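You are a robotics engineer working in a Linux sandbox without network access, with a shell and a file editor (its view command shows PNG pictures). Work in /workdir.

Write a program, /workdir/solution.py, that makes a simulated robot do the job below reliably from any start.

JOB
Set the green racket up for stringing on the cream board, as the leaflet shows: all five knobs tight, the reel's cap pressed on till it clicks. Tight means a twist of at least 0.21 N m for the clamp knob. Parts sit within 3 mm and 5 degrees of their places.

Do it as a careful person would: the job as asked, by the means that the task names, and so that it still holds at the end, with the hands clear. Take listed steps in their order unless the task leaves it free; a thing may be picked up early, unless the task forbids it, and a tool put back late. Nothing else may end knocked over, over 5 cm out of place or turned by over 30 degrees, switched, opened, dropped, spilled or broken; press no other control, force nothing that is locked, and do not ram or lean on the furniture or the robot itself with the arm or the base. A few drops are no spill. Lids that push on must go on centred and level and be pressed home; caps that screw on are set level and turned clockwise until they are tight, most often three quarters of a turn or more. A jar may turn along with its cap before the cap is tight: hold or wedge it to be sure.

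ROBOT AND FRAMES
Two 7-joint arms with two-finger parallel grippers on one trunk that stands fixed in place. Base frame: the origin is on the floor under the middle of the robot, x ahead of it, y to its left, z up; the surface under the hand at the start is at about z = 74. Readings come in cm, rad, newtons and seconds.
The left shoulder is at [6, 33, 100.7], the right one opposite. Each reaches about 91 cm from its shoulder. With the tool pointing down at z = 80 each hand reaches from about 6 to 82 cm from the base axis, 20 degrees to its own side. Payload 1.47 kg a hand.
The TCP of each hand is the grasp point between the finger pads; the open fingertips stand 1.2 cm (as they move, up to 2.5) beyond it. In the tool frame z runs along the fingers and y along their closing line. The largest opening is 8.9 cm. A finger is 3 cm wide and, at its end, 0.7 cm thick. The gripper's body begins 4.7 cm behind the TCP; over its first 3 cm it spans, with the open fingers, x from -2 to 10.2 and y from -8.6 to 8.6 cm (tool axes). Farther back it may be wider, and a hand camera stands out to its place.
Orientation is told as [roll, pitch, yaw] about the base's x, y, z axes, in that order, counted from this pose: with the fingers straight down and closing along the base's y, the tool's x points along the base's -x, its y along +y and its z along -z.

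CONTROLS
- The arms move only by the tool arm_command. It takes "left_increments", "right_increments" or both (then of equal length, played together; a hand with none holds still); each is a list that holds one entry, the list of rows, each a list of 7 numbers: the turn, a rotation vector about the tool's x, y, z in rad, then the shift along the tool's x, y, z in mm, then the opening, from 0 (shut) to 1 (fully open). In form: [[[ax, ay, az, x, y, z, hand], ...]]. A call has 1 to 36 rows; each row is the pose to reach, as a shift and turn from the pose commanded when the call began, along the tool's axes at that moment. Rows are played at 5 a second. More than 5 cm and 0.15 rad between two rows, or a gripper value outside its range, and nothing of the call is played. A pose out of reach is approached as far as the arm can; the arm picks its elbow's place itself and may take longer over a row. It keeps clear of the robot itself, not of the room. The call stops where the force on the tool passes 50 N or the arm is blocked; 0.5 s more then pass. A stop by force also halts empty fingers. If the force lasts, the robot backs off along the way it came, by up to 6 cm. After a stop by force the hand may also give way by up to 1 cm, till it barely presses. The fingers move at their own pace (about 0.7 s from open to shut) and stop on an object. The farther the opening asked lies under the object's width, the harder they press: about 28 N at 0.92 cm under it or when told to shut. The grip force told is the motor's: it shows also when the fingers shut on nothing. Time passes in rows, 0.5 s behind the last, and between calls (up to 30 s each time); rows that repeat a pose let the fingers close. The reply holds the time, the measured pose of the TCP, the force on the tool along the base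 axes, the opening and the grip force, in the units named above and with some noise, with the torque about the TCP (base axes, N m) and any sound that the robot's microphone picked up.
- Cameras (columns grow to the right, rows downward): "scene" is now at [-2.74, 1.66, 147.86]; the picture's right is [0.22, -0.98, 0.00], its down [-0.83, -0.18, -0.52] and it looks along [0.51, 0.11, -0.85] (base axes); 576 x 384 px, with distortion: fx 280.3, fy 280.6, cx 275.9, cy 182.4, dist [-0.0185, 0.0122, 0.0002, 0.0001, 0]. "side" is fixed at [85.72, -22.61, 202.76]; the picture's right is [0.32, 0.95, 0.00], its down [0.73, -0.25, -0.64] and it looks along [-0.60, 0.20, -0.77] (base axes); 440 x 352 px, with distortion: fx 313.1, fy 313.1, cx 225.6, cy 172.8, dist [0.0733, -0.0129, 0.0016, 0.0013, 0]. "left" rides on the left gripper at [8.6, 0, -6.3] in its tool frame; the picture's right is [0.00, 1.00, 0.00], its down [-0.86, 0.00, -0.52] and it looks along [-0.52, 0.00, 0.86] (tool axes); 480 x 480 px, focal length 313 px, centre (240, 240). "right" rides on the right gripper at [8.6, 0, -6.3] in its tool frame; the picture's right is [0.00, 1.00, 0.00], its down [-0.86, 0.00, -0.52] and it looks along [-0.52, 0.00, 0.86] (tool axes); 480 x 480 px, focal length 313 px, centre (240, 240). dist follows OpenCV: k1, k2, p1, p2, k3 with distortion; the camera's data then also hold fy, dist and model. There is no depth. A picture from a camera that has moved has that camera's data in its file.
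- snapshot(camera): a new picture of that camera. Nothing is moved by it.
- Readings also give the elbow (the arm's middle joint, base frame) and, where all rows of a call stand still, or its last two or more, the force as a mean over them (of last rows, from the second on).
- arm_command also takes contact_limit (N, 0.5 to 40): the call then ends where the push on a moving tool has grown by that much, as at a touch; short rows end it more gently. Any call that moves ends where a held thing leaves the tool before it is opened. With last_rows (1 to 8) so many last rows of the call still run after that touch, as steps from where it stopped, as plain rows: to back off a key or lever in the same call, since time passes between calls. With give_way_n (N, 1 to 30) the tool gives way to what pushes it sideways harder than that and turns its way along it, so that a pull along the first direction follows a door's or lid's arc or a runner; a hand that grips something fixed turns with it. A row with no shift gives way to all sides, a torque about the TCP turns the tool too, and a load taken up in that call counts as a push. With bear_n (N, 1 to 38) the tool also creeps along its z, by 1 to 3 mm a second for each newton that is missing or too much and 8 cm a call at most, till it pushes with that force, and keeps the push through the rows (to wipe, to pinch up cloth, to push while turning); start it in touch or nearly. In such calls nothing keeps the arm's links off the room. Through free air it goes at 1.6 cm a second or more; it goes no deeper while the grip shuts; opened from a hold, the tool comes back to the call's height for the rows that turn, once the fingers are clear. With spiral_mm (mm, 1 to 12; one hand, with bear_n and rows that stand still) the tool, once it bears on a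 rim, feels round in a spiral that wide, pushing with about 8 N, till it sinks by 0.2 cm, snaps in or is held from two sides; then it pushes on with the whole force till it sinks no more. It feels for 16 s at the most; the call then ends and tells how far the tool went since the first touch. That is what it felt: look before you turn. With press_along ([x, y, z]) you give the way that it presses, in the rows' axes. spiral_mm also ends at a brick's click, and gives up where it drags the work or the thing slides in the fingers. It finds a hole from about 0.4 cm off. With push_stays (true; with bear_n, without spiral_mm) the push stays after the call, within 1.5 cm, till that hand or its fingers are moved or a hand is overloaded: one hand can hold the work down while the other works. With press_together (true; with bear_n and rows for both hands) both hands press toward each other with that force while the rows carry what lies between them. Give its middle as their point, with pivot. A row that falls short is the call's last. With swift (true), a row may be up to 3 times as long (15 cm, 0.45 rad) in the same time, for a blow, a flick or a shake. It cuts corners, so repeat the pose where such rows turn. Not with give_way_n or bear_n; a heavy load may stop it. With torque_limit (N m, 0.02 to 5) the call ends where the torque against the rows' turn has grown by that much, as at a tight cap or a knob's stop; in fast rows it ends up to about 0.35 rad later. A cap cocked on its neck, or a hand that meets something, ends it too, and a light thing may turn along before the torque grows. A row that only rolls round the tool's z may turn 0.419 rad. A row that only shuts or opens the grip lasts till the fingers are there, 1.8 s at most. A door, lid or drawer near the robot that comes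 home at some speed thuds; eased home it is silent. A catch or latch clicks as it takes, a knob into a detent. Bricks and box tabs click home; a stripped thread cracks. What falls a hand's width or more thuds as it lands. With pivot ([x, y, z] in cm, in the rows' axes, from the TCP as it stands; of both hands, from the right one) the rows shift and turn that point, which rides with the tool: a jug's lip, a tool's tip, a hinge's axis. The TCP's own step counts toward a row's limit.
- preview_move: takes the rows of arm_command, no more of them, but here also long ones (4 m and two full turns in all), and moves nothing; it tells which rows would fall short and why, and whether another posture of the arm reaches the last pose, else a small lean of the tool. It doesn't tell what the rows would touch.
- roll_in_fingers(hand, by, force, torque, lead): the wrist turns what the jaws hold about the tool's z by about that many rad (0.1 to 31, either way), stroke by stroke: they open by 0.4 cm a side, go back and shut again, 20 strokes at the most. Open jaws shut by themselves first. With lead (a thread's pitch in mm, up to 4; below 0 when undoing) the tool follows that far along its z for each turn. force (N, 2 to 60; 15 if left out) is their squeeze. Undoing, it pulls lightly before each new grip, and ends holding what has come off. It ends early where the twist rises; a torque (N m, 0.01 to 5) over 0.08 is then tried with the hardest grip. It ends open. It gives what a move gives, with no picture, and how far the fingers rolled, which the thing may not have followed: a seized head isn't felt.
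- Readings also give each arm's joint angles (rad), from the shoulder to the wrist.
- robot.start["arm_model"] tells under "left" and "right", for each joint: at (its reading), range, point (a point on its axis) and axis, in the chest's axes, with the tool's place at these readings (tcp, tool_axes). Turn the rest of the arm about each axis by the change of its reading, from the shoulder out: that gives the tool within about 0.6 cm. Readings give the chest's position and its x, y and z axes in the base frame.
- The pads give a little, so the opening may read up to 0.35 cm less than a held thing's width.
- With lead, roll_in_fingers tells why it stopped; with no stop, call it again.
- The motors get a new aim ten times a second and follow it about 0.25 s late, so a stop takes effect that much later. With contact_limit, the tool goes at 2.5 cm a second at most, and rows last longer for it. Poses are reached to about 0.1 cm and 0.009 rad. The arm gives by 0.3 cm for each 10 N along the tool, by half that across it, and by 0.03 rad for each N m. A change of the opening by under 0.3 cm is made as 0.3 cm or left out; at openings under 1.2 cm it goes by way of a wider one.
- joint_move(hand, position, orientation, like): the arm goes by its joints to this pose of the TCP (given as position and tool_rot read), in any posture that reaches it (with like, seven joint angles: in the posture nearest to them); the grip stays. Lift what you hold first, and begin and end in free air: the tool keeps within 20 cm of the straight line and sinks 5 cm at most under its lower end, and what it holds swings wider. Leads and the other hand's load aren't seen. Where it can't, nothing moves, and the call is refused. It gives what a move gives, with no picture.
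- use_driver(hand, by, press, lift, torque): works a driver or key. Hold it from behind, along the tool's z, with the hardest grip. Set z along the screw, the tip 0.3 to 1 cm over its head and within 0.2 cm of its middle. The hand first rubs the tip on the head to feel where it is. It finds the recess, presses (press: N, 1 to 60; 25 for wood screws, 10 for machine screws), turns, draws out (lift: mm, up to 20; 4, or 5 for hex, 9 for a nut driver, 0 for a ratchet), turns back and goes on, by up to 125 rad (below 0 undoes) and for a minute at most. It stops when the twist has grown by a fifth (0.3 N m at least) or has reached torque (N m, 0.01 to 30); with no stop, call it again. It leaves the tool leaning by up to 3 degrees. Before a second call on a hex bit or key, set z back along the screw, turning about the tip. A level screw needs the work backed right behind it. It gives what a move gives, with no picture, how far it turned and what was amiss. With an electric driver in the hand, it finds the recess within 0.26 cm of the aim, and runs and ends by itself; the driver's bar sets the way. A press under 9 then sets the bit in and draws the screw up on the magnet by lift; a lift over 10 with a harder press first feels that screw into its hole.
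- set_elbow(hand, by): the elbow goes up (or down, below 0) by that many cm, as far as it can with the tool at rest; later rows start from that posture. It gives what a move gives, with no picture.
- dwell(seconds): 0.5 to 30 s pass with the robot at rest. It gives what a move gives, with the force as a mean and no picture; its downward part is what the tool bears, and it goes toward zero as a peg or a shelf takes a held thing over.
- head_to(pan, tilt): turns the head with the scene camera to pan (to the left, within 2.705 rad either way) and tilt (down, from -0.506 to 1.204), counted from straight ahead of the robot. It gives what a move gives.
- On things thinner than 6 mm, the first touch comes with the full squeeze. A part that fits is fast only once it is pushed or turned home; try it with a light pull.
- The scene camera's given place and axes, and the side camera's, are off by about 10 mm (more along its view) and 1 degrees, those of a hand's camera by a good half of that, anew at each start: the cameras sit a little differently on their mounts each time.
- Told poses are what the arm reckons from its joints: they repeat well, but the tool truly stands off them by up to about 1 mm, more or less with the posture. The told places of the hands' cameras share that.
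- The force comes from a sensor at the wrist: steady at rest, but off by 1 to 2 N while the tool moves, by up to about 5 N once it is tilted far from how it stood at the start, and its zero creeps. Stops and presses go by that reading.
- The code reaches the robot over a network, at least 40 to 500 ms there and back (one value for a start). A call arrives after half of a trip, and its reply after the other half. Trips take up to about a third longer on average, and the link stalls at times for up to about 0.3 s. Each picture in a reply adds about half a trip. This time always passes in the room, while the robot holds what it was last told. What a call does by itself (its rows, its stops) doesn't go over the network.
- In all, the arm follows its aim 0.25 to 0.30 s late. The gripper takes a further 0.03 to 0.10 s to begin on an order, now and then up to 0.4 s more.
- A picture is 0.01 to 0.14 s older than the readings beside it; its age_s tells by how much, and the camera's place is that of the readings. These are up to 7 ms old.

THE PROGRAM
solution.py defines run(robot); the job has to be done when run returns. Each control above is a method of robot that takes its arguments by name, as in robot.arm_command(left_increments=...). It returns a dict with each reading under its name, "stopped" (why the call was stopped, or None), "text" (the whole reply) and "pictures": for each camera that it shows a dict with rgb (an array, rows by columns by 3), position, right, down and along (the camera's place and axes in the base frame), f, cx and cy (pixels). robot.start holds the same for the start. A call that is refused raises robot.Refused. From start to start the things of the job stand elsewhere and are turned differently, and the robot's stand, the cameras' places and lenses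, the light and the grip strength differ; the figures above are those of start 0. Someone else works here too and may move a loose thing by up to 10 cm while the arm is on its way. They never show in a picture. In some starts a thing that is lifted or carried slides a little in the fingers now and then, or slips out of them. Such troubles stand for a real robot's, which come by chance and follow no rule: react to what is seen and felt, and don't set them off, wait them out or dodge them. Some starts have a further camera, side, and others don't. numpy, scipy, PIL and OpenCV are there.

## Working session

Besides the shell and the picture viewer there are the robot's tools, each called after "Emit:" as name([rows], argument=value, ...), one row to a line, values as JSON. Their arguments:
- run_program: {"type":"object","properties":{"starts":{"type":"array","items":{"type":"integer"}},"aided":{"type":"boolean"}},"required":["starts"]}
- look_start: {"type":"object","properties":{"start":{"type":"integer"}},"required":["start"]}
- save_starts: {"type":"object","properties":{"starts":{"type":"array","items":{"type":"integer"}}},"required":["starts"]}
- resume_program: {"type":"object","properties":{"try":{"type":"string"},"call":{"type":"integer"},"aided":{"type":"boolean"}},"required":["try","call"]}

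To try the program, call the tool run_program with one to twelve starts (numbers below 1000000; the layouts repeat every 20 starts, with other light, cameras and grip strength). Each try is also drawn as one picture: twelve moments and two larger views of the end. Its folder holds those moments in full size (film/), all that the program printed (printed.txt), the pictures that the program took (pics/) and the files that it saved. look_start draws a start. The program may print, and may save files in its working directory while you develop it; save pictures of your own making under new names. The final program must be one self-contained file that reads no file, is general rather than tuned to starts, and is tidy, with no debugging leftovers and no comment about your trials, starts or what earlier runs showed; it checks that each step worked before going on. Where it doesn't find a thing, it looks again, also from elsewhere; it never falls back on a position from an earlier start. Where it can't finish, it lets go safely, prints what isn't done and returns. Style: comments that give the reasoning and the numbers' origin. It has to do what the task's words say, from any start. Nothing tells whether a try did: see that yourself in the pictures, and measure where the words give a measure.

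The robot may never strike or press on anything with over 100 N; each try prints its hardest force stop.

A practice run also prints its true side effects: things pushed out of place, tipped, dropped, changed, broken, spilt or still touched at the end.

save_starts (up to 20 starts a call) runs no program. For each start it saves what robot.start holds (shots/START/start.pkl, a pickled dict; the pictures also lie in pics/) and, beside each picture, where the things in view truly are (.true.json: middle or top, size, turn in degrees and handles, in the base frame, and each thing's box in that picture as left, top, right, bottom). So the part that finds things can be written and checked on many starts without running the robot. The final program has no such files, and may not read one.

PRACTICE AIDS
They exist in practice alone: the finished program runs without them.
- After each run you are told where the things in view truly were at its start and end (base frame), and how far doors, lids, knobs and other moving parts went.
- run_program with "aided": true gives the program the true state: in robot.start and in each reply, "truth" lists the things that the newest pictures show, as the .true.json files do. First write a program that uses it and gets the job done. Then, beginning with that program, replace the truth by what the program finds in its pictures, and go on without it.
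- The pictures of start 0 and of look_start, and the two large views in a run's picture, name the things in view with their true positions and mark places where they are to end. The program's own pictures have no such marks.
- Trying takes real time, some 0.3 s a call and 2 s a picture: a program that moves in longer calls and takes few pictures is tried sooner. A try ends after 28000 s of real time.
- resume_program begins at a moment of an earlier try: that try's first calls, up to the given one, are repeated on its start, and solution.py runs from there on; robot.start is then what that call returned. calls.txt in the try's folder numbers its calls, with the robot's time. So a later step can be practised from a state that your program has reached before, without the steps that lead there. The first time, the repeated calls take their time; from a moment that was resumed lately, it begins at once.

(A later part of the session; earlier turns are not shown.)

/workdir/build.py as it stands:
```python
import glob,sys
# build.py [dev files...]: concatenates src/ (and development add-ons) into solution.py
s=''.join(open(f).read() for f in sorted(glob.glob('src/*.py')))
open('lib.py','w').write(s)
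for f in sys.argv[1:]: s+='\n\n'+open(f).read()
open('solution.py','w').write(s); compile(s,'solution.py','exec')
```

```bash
            arm.feel(tool(-0.25), 0.15, 5.0)
        self.bench.racket = Part(RACKET, self.load_pose(arm))
        self.let_go(arm, opening, 4.0)

    def racket_misfit(self):
        """How far the racket is from its seat at the posts and the saddle, in the board's frame."""
        head = self.bench.board @ RACKET_SEAT
        for arm in self.nearest_first(head[:3, 3]):
            views = self.look_around(arm, apply(head, (0, 5, 0)), 32, CLOSE_VIEWS)
            if len(views) > 1:
                racket = refine(RACKET, self.bench.racket.pose, views, (1.0, 0.8, 0.6, 0.5, 0.35, 0.25, 0.18, 0.12))
                self.bench.racket = racket if racket.support > 0.5 else None
                break
        if self.bench.racket is None:
            self.seek_racket(head[:3, 3])
        marks = np.array([(*stud, 0) for stud in HEAD_STUDS + [CLAMP]])
        return apply(inverse(arm.board @ RACKET_SEAT) @ self.bench.racket.pose, marks) - marks

    def free_from_racket(self, plan):
        """Lets the racket down where it is, if it is still held, and looks for it anew."""
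        arm = plan.arm
        head = self.load_pose(arm)[:3, 3] if self.load else plan.part.pose[:3, 3]
        if self.load and arm.width > self.load.width - 0.45:
            arm.feel(raised(arm.pose, self.bench.floor + 2.5 - head[2]), 0.4, 4.0)
            head = self.load_pose(arm)[:3, 3]
        self.load, self.bench.racket = None, None
        arm.set_fingers(plan.opening)
        arm.line(self.aloft(arm, arm.pose), 1.5)
        self.seek_racket(np.r_[head[:2], min(head[2], self.bench.floor + 7)])

    def work(self):
        self.get_bearings()
        for steps in BEFORE_RACKET, AFTER_RACKET:
            if steps is AFTER_RACKET:
                self.mount_racket()
            for shape, studs, height in steps:
                for stud in studs:
                    self.mount(shape, stud, height)
                print(f"Done: the {shape.name}{'s' * (len(studs) > 1)}.")

    def clear_hands(self):
        for arm in self.arms:
            self.park(arm)


def run(robot):
    job = Job(robot)
    try:
        job.work()
        print("The racket is set up for stringing.")
    except Trouble as trouble:
        print("Stopped:", trouble)
    job.clear_hands()
E
python3 - <<'E'
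s=open('/workdir/src/50_bench.py').read()
s=s.replace('''    def take_stock(''','''    def forget(self, part):
        self.loose = [other for other in self.loose if other is not part]
        if part is self.racket:
            self.racket = None

    def take_stock(''')
open('/workdir/src/50_bench.py','w').write(s)
s=open('/workdir/src/45_seeing.py').read()
s=s.replace("        self.merit = 1.0        # how sure it is that this is the part\n","        self.merit = 1.0        # how sure it is that this is the part\n        self.is_inspected = False\n")
open('/workdir/src/45_seeing.py','w').write(s)
E
cat > dev_log.py <<'E'
import os, pickle, sys, time, builtins, traceback
np.set_printoptions(precision=2,suppress=True,linewidth=200)
LOG=open('log.txt','w'); G={'job':None,'views':[]}
def log(*a):
    j=G['job']; print(f"{j.link.readings['clock']:.0f}/{time.process_time():.0f}" if j else '',*a,file=LOG,flush=True)
_print=builtins.print
def print(*a):
    log('PRINT',*a)
    if not str(a[0]).startswith('Done'): _print(*a)
def wrapm(cls,name,after=None,before=None):
    f=getattr(cls,name)
    def g(*a,**k):
        if before: before(*a,**k)
        r=f(*a,**k)
        if after: after(r,*a,**k)
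        return r
    setattr(cls,name,g)
def P(p): return f"{p.shape.name}{p.centre.round(1)}t{np.degrees(tilt(p.pose)):.0f}m{p.merit:.2f}"
def hb(arm):
    j=G['job']
    return apply(inverse(arm.board),j.load_pose(arm)[:3,3]) if j.load else apply(inverse(arm.board),arm.pose[:3,3]) if arm.board is not None else ''
def st(arm): return f"{hb(arm)} F{arm.reading('ft_force')} T{arm.reading('torque')} w{arm.width}/{arm.reading('grip_force')} {(arm.link.readings['stopped'] or '')[:110]} {arm.link.readings.get('heard') or ''}"
wrapm(Crew,'__init__',lambda r,s,*a:G.update(job=s))
def pic(v,arm):
    n=len(G['views']); G['views'].append(1); pickle.dump(dict(jpg=cv2.imencode('.png',v.rgb)[1],tool=v.tool,mount=arm.mount,opening=v.opening,side=arm.side,board=arm.board,load=G['job'].load and (G['job'].load.shape.name,G['job'].load.pose)),open(f'v{n:03d}.pkl','wb')); v.n=n
wrapm(Arm,'picture',pic)
wrapm(Crew,'calibrate',lambda r,s,a:log('calibrated',a.side,len(r),a.board[:3,3],round(heading(a.board[:3,0]),4)))
wrapm(Crew,'survey',lambda r,s,m,*a:log('survey',m,[v.n for v in r],' '.join(map(P,s.bench.loose))))
wrapm(Crew,'follow_board',lambda r,s,a:log('follow',a.board[:3,3],round(heading(a.board[:3,0]),4)))
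wrapm(Job,'mount',before=lambda s,sh,stud,h:log('==',sh.name,stud))
def chosen(plan,tag=''):
    T=plan.part.pose@plan.grip; U=plan.goal@plan.grip
    log('plan',tag,plan.arm.side,P(plan.part),f"cost{plan.cost:.1f} tilt{tilt(T@POINTING_DOWN):.2f}/{tilt(U@POINTING_DOWN):.2f} open{plan.opening:.1f} sweep{plan.sweep:.1f} tip",apply(plan.grip,(0,0,tip_reach(plan.width))),'goal',plan.goal[:3,3])
wrapm(Hands,'take',lambda r,s,p:log(' taken',st(p.arm)),lambda s,p:chosen(p))
_refine=refine
def refine(shape,pose,views,*a,**k):
    r=_refine(shape,pose,views,*a,**k); who=sys._getframe(1).f_code.co_name
    if who in('confirm','check_load','fit_on','racket_misfit'):
        T=views[0].tool; d=T[:3,:3].T@(r.centre-apply(pose,shape.middle))
        log('  ',who,'v',views[0].n,f'sup{r.support:.2f} d(tool)',d,'rot',T[:3,:3].T@rotation_vector(r.pose@inverse(pose)))
    return r
def feel(r,arm,goal,*a,**k):
    if r or G['job'].load: log('   feel',r,'short',round(arm.pose[2,3]-goal[2,3],2),st(arm)[:95])
wrapm(Arm,'feel',feel)
wrapm(Arm,'bear',lambda r,arm,f,*a,**k:log('   bear',f,k,st(arm),[l for l in r['text'].split('\n') if 'spiral' in l or 'felt' in l]))
def spun(r,arm,angle,step,*a,**k):
    if abs(angle)>.04 and (r or angle<0): log(f'   spin {angle:.2f} {step}',st(arm))
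wrapm(Arm,'spin',spun)
_tw=Hands.twist
def tw(arm,axis):
    r=_tw(arm,axis); G.setdefault('tw',[]).append(round(float(r),2)); return r
Hands.twist=staticmethod(tw)
wrapm(Hands,'nip_up',lambda r,s,arm,ax,idle:log('  nip',r,round(idle,2),G['tw']),lambda *a:G.update(tw=[]))
wrapm(Job,'racket_misfit',lambda r,s:log('misfit',r.round(2).tolist()))
wrapm(Job,'note_racket',lambda r,s,*a:log('racket',s.bench.racket and (s.bench.racket.pose[:3,3],rotation_vector(s.bench.racket.pose),round(s.bench.racket.support,2))))
_call=Link.call
def call(self,control,**k):
    r=_call(self,control,**k)
    if r.get('heard'): log('HEARD',r['heard'],control)
    if r.get('stopped') and not any(x in k for x in('contact_limit','torque_limit')): log('STOP',control,r['stopped'][:200])
    return r
Link.call=call
_run=run
def run(robot):
    try: _run(robot)
    except Exception: log(traceback.format_exc()); _print(traceback.format_exc()[-600:])
    log('end'); _print('clock',G['job'].link.readings['clock'])
E
python3 build.py dev_log.py && python3 -m pyflakes lib.py 2>/dev/null | head; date
```

```text
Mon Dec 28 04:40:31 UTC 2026
```

Emit:
run_program(starts=[0,5,14,15], aided=true)

```text
start 0: the program crashed; ended at 33 s after 22 calls; force stops 0; side effects: none; picture: runs/015_start0/film.png
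truly, at the start (base frame, cm): stringing board middle [37.3, 22.1, 78.3], turned -93.0 degrees; part-strung racket middle [56.5, 3.4, 77.1], turned -90.0 degrees; frame post middle [38.3, -9.1, 77.1], turned -90.0 degrees; clamp pad middle [23.8, -8.8, 75.3], turned -117.0 degrees; frame post middle [39.3, -14.8, 77.1], turned 134.0 degrees; clamp pad middle [26.7, -14.9, 75.3], turned -90.0 degrees; frame post middle [38.3, -20.7, 77.1], turned -90.0 degrees; clamp pad middle [24.3, -21.6, 75.3], turned 81.0 degrees; frame post middle [40.4, -32.7, 75.6], turned 171.0 degrees; clamp pad middle [33.4, -36.9, 74.5], turned -144.0 degrees; shaft saddle middle [56.3, 55.9, 77.0], turned -47.0 degrees; shaft bar middle [52.5, 63.0, 75.4], turned -90.0 degrees; string reel middle [29.7, 63.2, 75.5], turned 18.0 degrees; brake ring middle [47.4, 57.2, 75.2], turned -101.0 degrees; clamp knob middle [32.5, -9.1, 75.7], turned 90.0 degrees; clamp knob middle [32.5, -14.9, 75.7], turned 90.0 degrees
truly, at the end (base frame, cm): stringing board middle [37.3, 22.1, 78.3], turned -93.0 degrees; part-strung racket middle [56.5, 3.4, 77.1], turned -90.0 degrees; frame post middle [38.3, -9.1, 77.1], turned -90.0 degrees; clamp pad middle [23.8, -8.8, 75.3], turned -117.0 degrees; frame post middle [39.3, -14.8, 77.1], turned 134.0 degrees; clamp pad middle [26.7, -14.9, 75.3], turned -90.0 degrees; frame post middle [38.3, -20.7, 77.1], turned -90.0 degrees; clamp pad middle [24.3, -21.6, 75.3], turned 81.0 degrees; frame post middle [40.4, -32.7, 75.6], turned 171.0 degrees; clamp pad middle [33.4, -36.9, 74.5], turned -144.0 degrees; shaft saddle middle [56.3, 55.9, 77.0], turned -47.0 degrees; shaft bar middle [52.5, 63.0, 75.4], turned -90.0 degrees; string reel middle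 [29.7, 63.2, 75.5], turned 18.0 degrees; brake ring middle [47.4, 57.2, 75.2], turned -101.0 degrees; clamp knob middle [32.5, -9.1, 75.7], turned 90.0 degrees; clamp knob middle [32.5, -14.9, 75.7], turned 90.0 degrees
Traceback (most recent call last):
  File "solution.py", line 1901, in run
    try: _run(robot)
         ~~~~^^^^^^^
  File "solution.py", line 1830, in run
    job.work()
    ~~~~~~~~^^
  File "solution.py", line 1813, in work
    self.get_bearings()
    ~~~~~~~~~~~~~~~~~^^
  File "solution.py", line 1582, in get_bearings
    views = self.calibrate(arm)
  File "solution.py", line 1851, in g
    if after: after(r,*a,**k)
              ~~~~~^^^^^^^^^^
  File "solution.py", line 1863, in <lambda>
    wrapm(Crew,'calibrate',lambda r,s,a:log('calibrated',a.side,len(r),a.board[:3,3],round(heading(a.board[:3,0]),4)))
                                        ~~~^^^^^^^^^^^^^^^^^^^^^^^^^^^^^^^^^^^^^^^^^^^^^^^^^^^^^^^^^^^^^^^^^^^^^^^^^^
  File "solution.py", line 1841, in log
    j=G['job']; print(f"{j.link.readings['clock']:.0f}/{time.process_time():.0f}" if j else '',*a,file=LOG,flush=True)
                ~~~~~^^^^^^^^^^^^^^^^^^^^^^^^^^^^^^^^^^^^^^^^^^^^^^^^^^^^^^^^^^^^^^^^^^^^^^^^^^^^^^^^^^^^^^^^^^^^^^^^^
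TypeError: print() got an unexpected keyword argument 'file'

During handling of the above exception, another exception occurred:

Traceback (most recent call last):
  File "solution.py", line 1902, in run
    except Exception: log(traceback.format_exc()); _print(traceback.format_exc()[-600:])
                      ~~~^^^^^^^^^^^^^^^^^^^^^^^^
  File "solution.py", line 1841, in log
    j=G['job']; print(f"{j.link.readings['clock']:.0f}/{time.process_time():.0f}" if j else '',*a,file=LOG,flush=True)
                ~~~~~^^^^^^^^^^^^^^^^^^^^^^^^^^^^^^^^^^^^^^^^^^^^^^^^^^^^^^^^^^^^^^^^^^^^^^^^^^^^^^^^^^^^^^^^^^^^^^^^^
TypeError: print() got an unexpected keyword argument 'file'

start 5: the program crashed; ended at 33 s after 22 calls; force stops 0; side effects: none; picture: runs/015_start5/film.png
truly, at the start (base frame, cm): stringing board middle [46.5, 8.0, 78.3], turned -90.0 degrees; part-strung racket middle [66.0, -12.1, 77.1], turned -90.0 degrees; frame post middle [48.3, -24.1, 77.1], turned -90.0 degrees; clamp pad middle [36.3, -21.5, 75.3], turned -60.0 degrees; frame post middle [52.8, -30.2, 76.7], turned -105.0 degrees; clamp pad middle [45.8, -49.5, 74.5], turned -169.0 degrees; frame post middle [48.3, -35.7, 77.1], turned -90.0 degrees; clamp pad middle [35.0, -30.4, 75.3], turned -116.0 degrees; frame post middle [48.3, -41.5, 77.1], turned -90.0 degrees; clamp pad middle [36.6, -44.9, 75.2], turned -137.0 degrees; shaft saddle middle [56.6, 59.4, 76.9], turned -60.0 degrees; shaft bar middle [62.5, 48.0, 75.4], turned -90.0 degrees; string reel middle [43.0, 43.5, 75.5], turned 149.0 degrees; brake ring middle [42.8, 51.6, 74.4], turned -27.0 degrees; clamp knob middle [43.3, -20.1, 75.3], turned -121.0 degrees; clamp knob middle [42.5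, -29.9, 75.7], turned 90.0 degrees
truly, at the end (base frame, cm): stringing board middle [46.5, 8.0, 78.3], turned -90.0 degrees; part-strung racket middle [66.0, -12.1, 77.1], turned -90.0 degrees; frame post middle [48.3, -24.1, 77.1], turned -90.0 degrees; clamp pad middle [36.3, -21.5, 75.3], turned -60.0 degrees; frame post middle [52.8, -30.2, 76.7], turned -105.0 degrees; clamp pad middle [45.8, -49.5, 74.5], turned -169.0 degrees; frame post middle [48.3, -35.7, 77.1], turned -90.0 degrees; clamp pad middle [35.0, -30.4, 75.3], turned -116.0 degrees; frame post middle [48.3, -41.5, 77.1], turned -90.0 degrees; clamp pad middle [36.6, -44.9, 75.2], turned -137.0 degrees; shaft saddle middle [56.6, 59.4, 76.9], turned -60.0 degrees; shaft bar middle [62.5, 48.0, 75.4], turned -90.0 degrees; string reel middle [43.0, 43.5, 75.5], turned 149.0 degrees; brake ring middle [42.8, 51.6, 74.4], turned -27.0 degrees; clamp knob middle [43.3, -20.1, 75.3], turned -121.0 degrees; clamp knob middle [42.5, -29.9, 75.7], turned 90.0 degrees
Traceback (most recent call last):
  File "solution.py", line 1901, in run
    try: _run(robot)
         ~~~~^^^^^^^
  File "solution.py", line 1830, in run
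    job.work()
    ~~~~~~~~^^
  File "solution.py", line 1813, in work
    self.get_bearings()
    ~~~~~~~~~~~~~~~~~^^
  File "solution.py", line 1582, in get_bearings
    views = self.calibrate(arm)
  File "solution.py", line 1851, in g
    if after: after(r,*a,**k)
              ~~~~~^^^^^^^^^^
  File "solution.py", line 1863, in <lambda>
    wrapm(Crew,'calibrate',lambda r,s,a:log('calibrated',a.side,len(r),a.board[:3,3],round(heading(a.board[:3,0]),4)))
                                        ~~~^^^^^^^^^^^^^^^^^^^^^^^^^^^^^^^^^^^^^^^^^^^^^^^^^^^^^^^^^^^^^^^^^^^^^^^^^^
  File "solution.py", line 1841, in log
    j=G['job']; print(f"{j.link.readings['clock']:.0f}/{time.process_time():.0f}" if j else '',*a,file=LOG,flush=True)
                ~~~~~^^^^^^^^^^^^^^^^^^^^^^^^^^^^^^^^^^^^^^^^^^^^^^^^^^^^^^^^^^^^^^^^^^^^^^^^^^^^^^^^^^^^^^^^^^^^^^^^^
TypeError: print() got an unexpected keyword argument 'file'

During handling of the above exception, another exception occurred:

Traceback (most recent call last):
  File "solution.py", line 1902, in run
    except Exception: log(traceback.format_exc()); _print(traceback.format_exc()[-600:])
                      ~~~^^^^^^^^^^^^^^^^^^^^^^^^
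  File "solution.py", line 1841, in log
    j=G['job']; print(f"{j.link.readings['clock']:.0f}/{time.process_time():.0f}" if j else '',*a,file=LOG,flush=True)
                ~~~~~^^^^^^^^^^^^^^^^^^^^^^^^^^^^^^^^^^^^^^^^^^^^^^^^^^^^^^^^^^^^^^^^^^^^^^^^^^^^^^^^^^^^^^^^^^^^^^^^^
TypeError: print() got an unexpected keyword argument 'file'

start 14: the program crashed; ended at 38 s after 22 calls; force stops 0; side effects: none; picture: runs/015_start14/film.png
truly, at the start (base frame, cm): stringing board middle [59.0, 13.3, 78.3], turned -89.0 degrees; part-strung racket middle [81.0, -7.1, 77.1], turned -90.0 degrees; frame post middle [63.3, -19.1, 77.1], turned -90.0 degrees; clamp pad middle [50.4, -16.6, 75.3], turned -104.0 degrees; frame post middle [63.3, -24.9, 77.1], turned -90.0 degrees; clamp pad middle [67.2, -47.8, 74.5], turned 61.0 degrees; frame post middle [63.3, -30.7, 77.1], turned -90.0 degrees; clamp pad middle [48.9, -22.6, 75.3], turned -110.0 degrees; frame post middle [67.7, -39.4, 76.7], turned -168.0 degrees; clamp pad middle [54.2, -47.0, 74.5], turned 91.0 degrees; shaft saddle middle [76.8, 64.3, 76.9], turned 157.0 degrees; shaft bar middle [77.5, 53.0, 75.4], turned -90.0 degrees; string reel middle [66.3, 48.7, 76.2], turned -70.0 degrees; brake ring middle [78.2, 30.1, 74.4], turned -36.0 degrees; clamp knob middle [57.5, -19.1, 75.7], turned 90.0 degrees; clamp knob middle [57.5, -24.9, 75.7], turned 90.0 degrees
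truly, at the end (base frame, cm): stringing board middle [59.0, 13.3, 78.3], turned -89.0 degrees; part-strung racket middle [81.0, -7.1, 77.1], turned -90.0 degrees; frame post middle [63.3, -19.1, 77.1], turned -90.0 degrees; clamp pad middle [50.4, -16.6, 75.3], turned -104.0 degrees; frame post middle [63.3, -24.9, 77.1], turned -90.0 degrees; clamp pad middle [67.2, -47.8, 74.5], turned 61.0 degrees; frame post middle [63.3, -30.7, 77.1], turned -90.0 degrees; clamp pad middle [48.9, -22.6, 75.3], turned -110.0 degrees; frame post middle [67.7, -39.4, 76.7], turned -168.0 degrees; clamp pad middle [54.2, -47.0, 74.5], turned 91.0 degrees; shaft saddle middle [76.8, 64.3, 76.9], turned 157.0 degrees; shaft bar middle [77.5, 53.0, 75.4], turned -90.0 degrees; string reel middle [66.3, 48.7, 76.2], turned -70.0 degrees; brake ring middle [78.2, 30.1, 74.4], turned -36.0 degrees; clamp knob middle [57.5, -19.1, 75.7], turned 90.0 degrees; clamp knob middle [57.5, -24.9, 75.7], turned 90.0 degrees
Traceback (most recent call last):
  File "solution.py", line 1901, in run
    try: _run(robot)
         ~~~~^^^^^^^
  File "solution.py", line 1830, in run
    job.work()
    ~~~~~~~~^^
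  File "solution.py", line 1813, in work
    self.get_bearings()
    ~~~~~~~~~~~~~~~~~^^
  File "solution.py", line 1582, in get_bearings
    views = self.calibrate(arm)
  File "solution.py", line 1851, in g
    if after: after(r,*a,**k)
              ~~~~~^^^^^^^^^^
  File "solution.py", line 1863, in <lambda>
    wrapm(Crew,'calibrate',lambda r,s,a:log('calibrated',a.side,len(r),a.board[:3,3],round(heading(a.board[:3,0]),4)))
                                        ~~~^^^^^^^^^^^^^^^^^^^^^^^^^^^^^^^^^^^^^^^^^^^^^^^^^^^^^^^^^^^^^^^^^^^^^^^^^^
  File "solution.py", line 1841, in log
    j=G['job']; print(f"{j.link.readings['clock']:.0f}/{time.process_time():.0f}" if j else '',*a,file=LOG,flush=True)
                ~~~~~^^^^^^^^^^^^^^^^^^^^^^^^^^^^^^^^^^^^^^^^^^^^^^^^^^^^^^^^^^^^^^^^^^^^^^^^^^^^^^^^^^^^^^^^^^^^^^^^^
TypeError: print() got an unexpected keyword argument 'file'

During handling of the above exception, another exception occurred:

Traceback (most recent call last):
  File "solution.py", line 1902, in run
    except Exception: log(traceback.format_exc()); _print(traceback.format_exc()[-600:])
                      ~~~^^^^^^^^^^^^^^^^^^^^^^^^
  File "solution.py", line 1841, in log
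    j=G['job']; print(f"{j.link.readings['clock']:.0f}/{time.process_time():.0f}" if j else '',*a,file=LOG,flush=True)
                ~~~~~^^^^^^^^^^^^^^^^^^^^^^^^^^^^^^^^^^^^^^^^^^^^^^^^^^^^^^^^^^^^^^^^^^^^^^^^^^^^^^^^^^^^^^^^^^^^^^^^^
TypeError: print() got an unexpected keyword argument 'file'

start 15: the program crashed; ended at 33 s after 22 calls; force stops 0; side effects: none; picture: runs/015_start15/film.png
truly, at the start (base frame, cm): stringing board middle [45.5, 17.7, 78.3], turned -91.0 degrees; part-strung racket middle [66.1, -2.1, 77.1], turned -90.0 degrees; frame post middle [47.3, -13.3, 77.1], turned -89.0 degrees; clamp pad middle [35.1, -18.6, 75.3], turned -14.0 degrees; frame post middle [48.8, -23.4, 77.1], turned -54.0 degrees; clamp pad middle [40.0, -40.3, 74.5], turned -4.0 degrees; frame post middle [46.3, -36.8, 76.3], turned 63.0 degrees; clamp pad middle [32.3, -23.9, 75.2], turned -179.0 degrees; frame post middle [53.9, -29.6, 75.6], turned 77.0 degrees; clamp pad middle [35.9, -30.9, 75.3], turned -89.0 degrees; shaft saddle middle [46.7, 52.8, 76.2], turned -71.0 degrees; shaft bar middle [63.4, 58.3, 75.4], turned -90.0 degrees; string reel middle [57.3, 49.3, 76.3], turned 48.0 degrees; brake ring middle [38.9, 48.3, 74.4], turned -63.0 degrees; clamp knob middle [41.5, -13.4, 75.7], turned 91.0 degrees; clamp knob middle [41.6, -19.2, 75.7], turned 91.0 degrees
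truly, at the end (base frame, cm): stringing board middle [45.5, 17.7, 78.3], turned -91.0 degrees; part-strung racket middle [66.1, -2.1, 77.1], turned -90.0 degrees; frame post middle [47.3, -13.3, 77.1], turned -89.0 degrees; clamp pad middle [35.1, -18.6, 75.3], turned -14.0 degrees; frame post middle [48.8, -23.4, 77.1], turned -54.0 degrees; clamp pad middle [40.0, -40.3, 74.5], turned -4.0 degrees; frame post middle [46.3, -36.8, 76.3], turned 63.0 degrees; clamp pad middle [32.3, -23.9, 75.2], turned -179.0 degrees; frame post middle [53.9, -29.6, 75.6], turned 77.0 degrees; clamp pad middle [35.9, -30.9, 75.3], turned -89.0 degrees; shaft saddle middle [46.7, 52.8, 76.2], turned -71.0 degrees; shaft bar middle [63.4, 58.3, 75.4], turned -90.0 degrees; string reel middle [57.3, 49.3, 76.3], turned 48.0 degrees; brake ring middle [38.9, 48.3, 74.4], turned -63.0 degrees; clamp knob middle [41.5, -13.4, 75.7], turned 91.0 degrees; clamp knob middle [41.6, -19.2, 75.7], turned 91.0 degrees
Traceback (most recent call last):
  File "solution.py", line 1901, in run
    try: _run(robot)
         ~~~~^^^^^^^
  File "solution.py", line 1830, in run
    job.work()
    ~~~~~~~~^^
  File "solution.py", line 1813, in work
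    self.get_bearings()
    ~~~~~~~~~~~~~~~~~^^
  File "solution.py", line 1582, in get_bearings
    views = self.calibrate(arm)
  File "solution.py", line 1851, in g
    if after: after(r,*a,**k)
              ~~~~~^^^^^^^^^^
  File "solution.py", line 1863, in <lambda>
    wrapm(Crew,'calibrate',lambda r,s,a:log('calibrated',a.side,len(r),a.board[:3,3],round(heading(a.board[:3,0]),4)))
                                        ~~~^^^^^^^^^^^^^^^^^^^^^^^^^^^^^^^^^^^^^^^^^^^^^^^^^^^^^^^^^^^^^^^^^^^^^^^^^^
  File "solution.py", line 1841, in log
    j=G['job']; print(f"{j.link.readings['clock']:.0f}/{time.process_time():.0f}" if j else '',*a,file=LOG,flush=True)
                ~~~~~^^^^^^^^^^^^^^^^^^^^^^^^^^^^^^^^^^^^^^^^^^^^^^^^^^^^^^^^^^^^^^^^^^^^^^^^^^^^^^^^^^^^^^^^^^^^^^^^^
TypeError: print() got an unexpected keyword argument 'file'

During handling of the above exception, another exception occurred:

Traceback (most recent call last):
  File "solution.py", line 1902, in run
    except Exception: log(traceback.format_exc()); _print(traceback.format_exc()[-600:])
                      ~~~^^^^^^^^^^^^^^^^^^^^^^^^
  File "solution.py", line 1841, in log
    j=G['job']; print(f"{j.link.readings['clock']:.0f}/{time.process_time():.0f}" if j else '',*a,file=LOG,flush=True)
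                ~~~~~^^^^^^^^^^^^^^^^^^^^^^^^^^^^^^^^^^^^^^^^^^^^^^^^^^^^^^^^^^^^^^^^^^^^^^^^^^^^^^^^^^^^^^^^^^^^^^^^^
TypeError: print() got an unexpected keyword argument 'file'
```

```bash
cd /workdir && sed -i "s/j=G\['job'\]; print(f/j=G['job']; builtins.print(f/" dev_log.py && python3 build.py dev_log.py && wc -l src/* | tail -12
```

```text
   94 src/10_base.py
  120 src/15_view.py
  207 src/20_arm.py
  119 src/30_board.py
  134 src/40_shapes.py
  230 src/45_seeing.py
  137 src/50_bench.py
  157 src/60_plan.py
  149 src/70_crew.py
  204 src/80_handling.py
  283 src/90_job.py
 1834 total
```

Emit:
run_program(starts=[0,14], aided=true)

```text
start 0: the program ran to its end; ended at 542 s after 317 calls; force stops 0; side effects: none; picture: runs/016_start0/film.png
truly, at the start (base frame, cm): stringing board middle [37.3, 22.1, 78.3], turned -93.0 degrees; part-strung racket middle [56.5, 3.4, 77.1], turned -90.0 degrees; frame post middle [38.3, -9.1, 77.1], turned -90.0 degrees; clamp pad middle [23.8, -8.8, 75.3], turned -117.0 degrees; frame post middle [39.3, -14.8, 77.1], turned 134.0 degrees; clamp pad middle [26.7, -14.9, 75.3], turned -90.0 degrees; frame post middle [38.3, -20.7, 77.1], turned -90.0 degrees; clamp pad middle [24.3, -21.6, 75.3], turned 81.0 degrees; frame post middle [40.4, -32.7, 75.6], turned 171.0 degrees; clamp pad middle [33.4, -36.9, 74.5], turned -144.0 degrees; shaft saddle middle [56.3, 55.9, 77.0], turned -47.0 degrees; shaft bar middle [52.5, 63.0, 75.4], turned -90.0 degrees; string reel middle [29.7, 63.2, 75.5], turned 18.0 degrees; brake ring middle [47.4, 57.2, 75.2], turned -101.0 degrees; clamp knob middle [32.5, -9.1, 75.7], turned 90.0 degrees; clamp knob middle [32.5, -14.9, 75.7], turned 90.0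 degrees
truly, at the end (base frame, cm): stringing board middle [37.2, 22.1, 78.3], turned -93.0 degrees; part-strung racket middle [56.5, 3.4, 77.1], turned -90.0 degrees; frame post middle [47.4, 17.2, 78.4], turned 177.0 degrees; clamp pad middle [23.8, -8.8, 75.3], turned -117.0 degrees; frame post middle [46.8, 3.6, 78.4], turned 57.0 degrees; clamp pad middle [26.7, -14.9, 75.3], turned -90.0 degrees; frame post middle [26.6, 18.2, 78.4], turned 146.0 degrees; clamp pad middle [24.3, -21.6, 75.3], turned 81.0 degrees; frame post middle [47.1, -36.0, 75.6], turned 66.0 degrees; clamp pad middle [33.4, -36.9, 74.5], turned -144.0 degrees; shaft saddle middle [56.3, 55.9, 77.0], turned -47.0 degrees; shaft bar middle [52.5, 63.0, 75.4], turned -90.0 degrees; string reel middle [29.7, 63.2, 75.5], turned 18.0 degrees; brake ring middle [47.4, 57.2, 75.2], turned -101.0 degrees; clamp knob middle [32.5, -9.1, 75.7], turned 90.0 degrees; clamp knob middle [32.5, -14.9, 75.7], turned 90.0 degrees
Trying again with a post: joint_move was refused: it found no way there; nothing moved
Trying again with a post: no clear way was found for the left arm
Trying again with a post: no clear way was found for the left arm
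Trying again with a post: no clear way was found for the left arm
Trying again with a post: no clear way was found for the left arm
Trying again with a post: no clear way was found for the left arm
Stopped: a post could not be mounted
clock 541.5

start 14: the program ran to its end; ended at 1014 s after 542 calls; force stops 0; side effects: none; picture: runs/016_start14/film.png
truly, at the start (base frame, cm): stringing board middle [59.0, 13.3, 78.3], turned -89.0 degrees; part-strung racket middle [81.0, -7.1, 77.1], turned -90.0 degrees; frame post middle [63.3, -19.1, 77.1], turned -90.0 degrees; clamp pad middle [50.4, -16.6, 75.3], turned -104.0 degrees; frame post middle [63.3, -24.9, 77.1], turned -90.0 degrees; clamp pad middle [67.2, -47.8, 74.5], turned 61.0 degrees; frame post middle [63.3, -30.7, 77.1], turned -90.0 degrees; clamp pad middle [48.9, -22.6, 75.3], turned -110.0 degrees; frame post middle [67.7, -39.4, 76.7], turned -168.0 degrees; clamp pad middle [54.2, -47.0, 74.5], turned 91.0 degrees; shaft saddle middle [76.8, 64.3, 76.9], turned 157.0 degrees; shaft bar middle [77.5, 53.0, 75.4], turned -90.0 degrees; string reel middle [66.3, 48.7, 76.2], turned -70.0 degrees; brake ring middle [78.2, 30.1, 74.4], turned -36.0 degrees; clamp knob middle [57.5, -19.1, 75.7], turned 90.0 degrees; clamp knob middle [57.5, -24.9, 75.7], turned 90.0 degrees
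truly, at the end (base frame, cm): stringing board middle [58.9, 13.2, 78.3], turned -89.0 degrees; part-strung racket middle [58.9, 23.1, 80.1], turned -89.0 degrees; frame post middle [69.5, 9.0, 78.4], turned 129.0 degrees; clamp pad middle [50.4, -16.6, 75.3], turned -104.0 degrees; frame post middle [48.6, 8.6, 78.4], turned 159.0 degrees; clamp pad middle [67.2, -47.8, 74.5], turned 61.0 degrees; frame post middle [69.7, -4.7, 78.4], turned 167.0 degrees; clamp pad middle [48.9, -22.6, 75.3], turned -110.0 degrees; frame post middle [48.9, -5.0, 78.4], turned -37.0 degrees; clamp pad middle [54.2, -47.0, 74.5], turned 91.0 degrees; shaft saddle middle [58.6, 34.3, 78.3], turned 91.0 degrees; shaft bar middle [53.0, 21.0, 76.7], turned 90.0 degrees; string reel middle [66.3, 48.7, 76.2], turned -70.0 degrees; brake ring middle [78.2, 30.1, 74.4], turned -36.0 degrees; clamp knob middle [57.5, -19.1, 75.7], turned 90.0 degrees; clamp knob middle [57.5, -24.9, 75.7], turned 90.0 degrees
Trying again with a post: joint_move was refused: it found no way there; nothing moved
The racket is not seated yet; it is off by [0.57 0.17 0.71]
Trying again with a bar: the left arm was held up on its way
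Stopped: a bar could not be mounted
clock 1014.2
```

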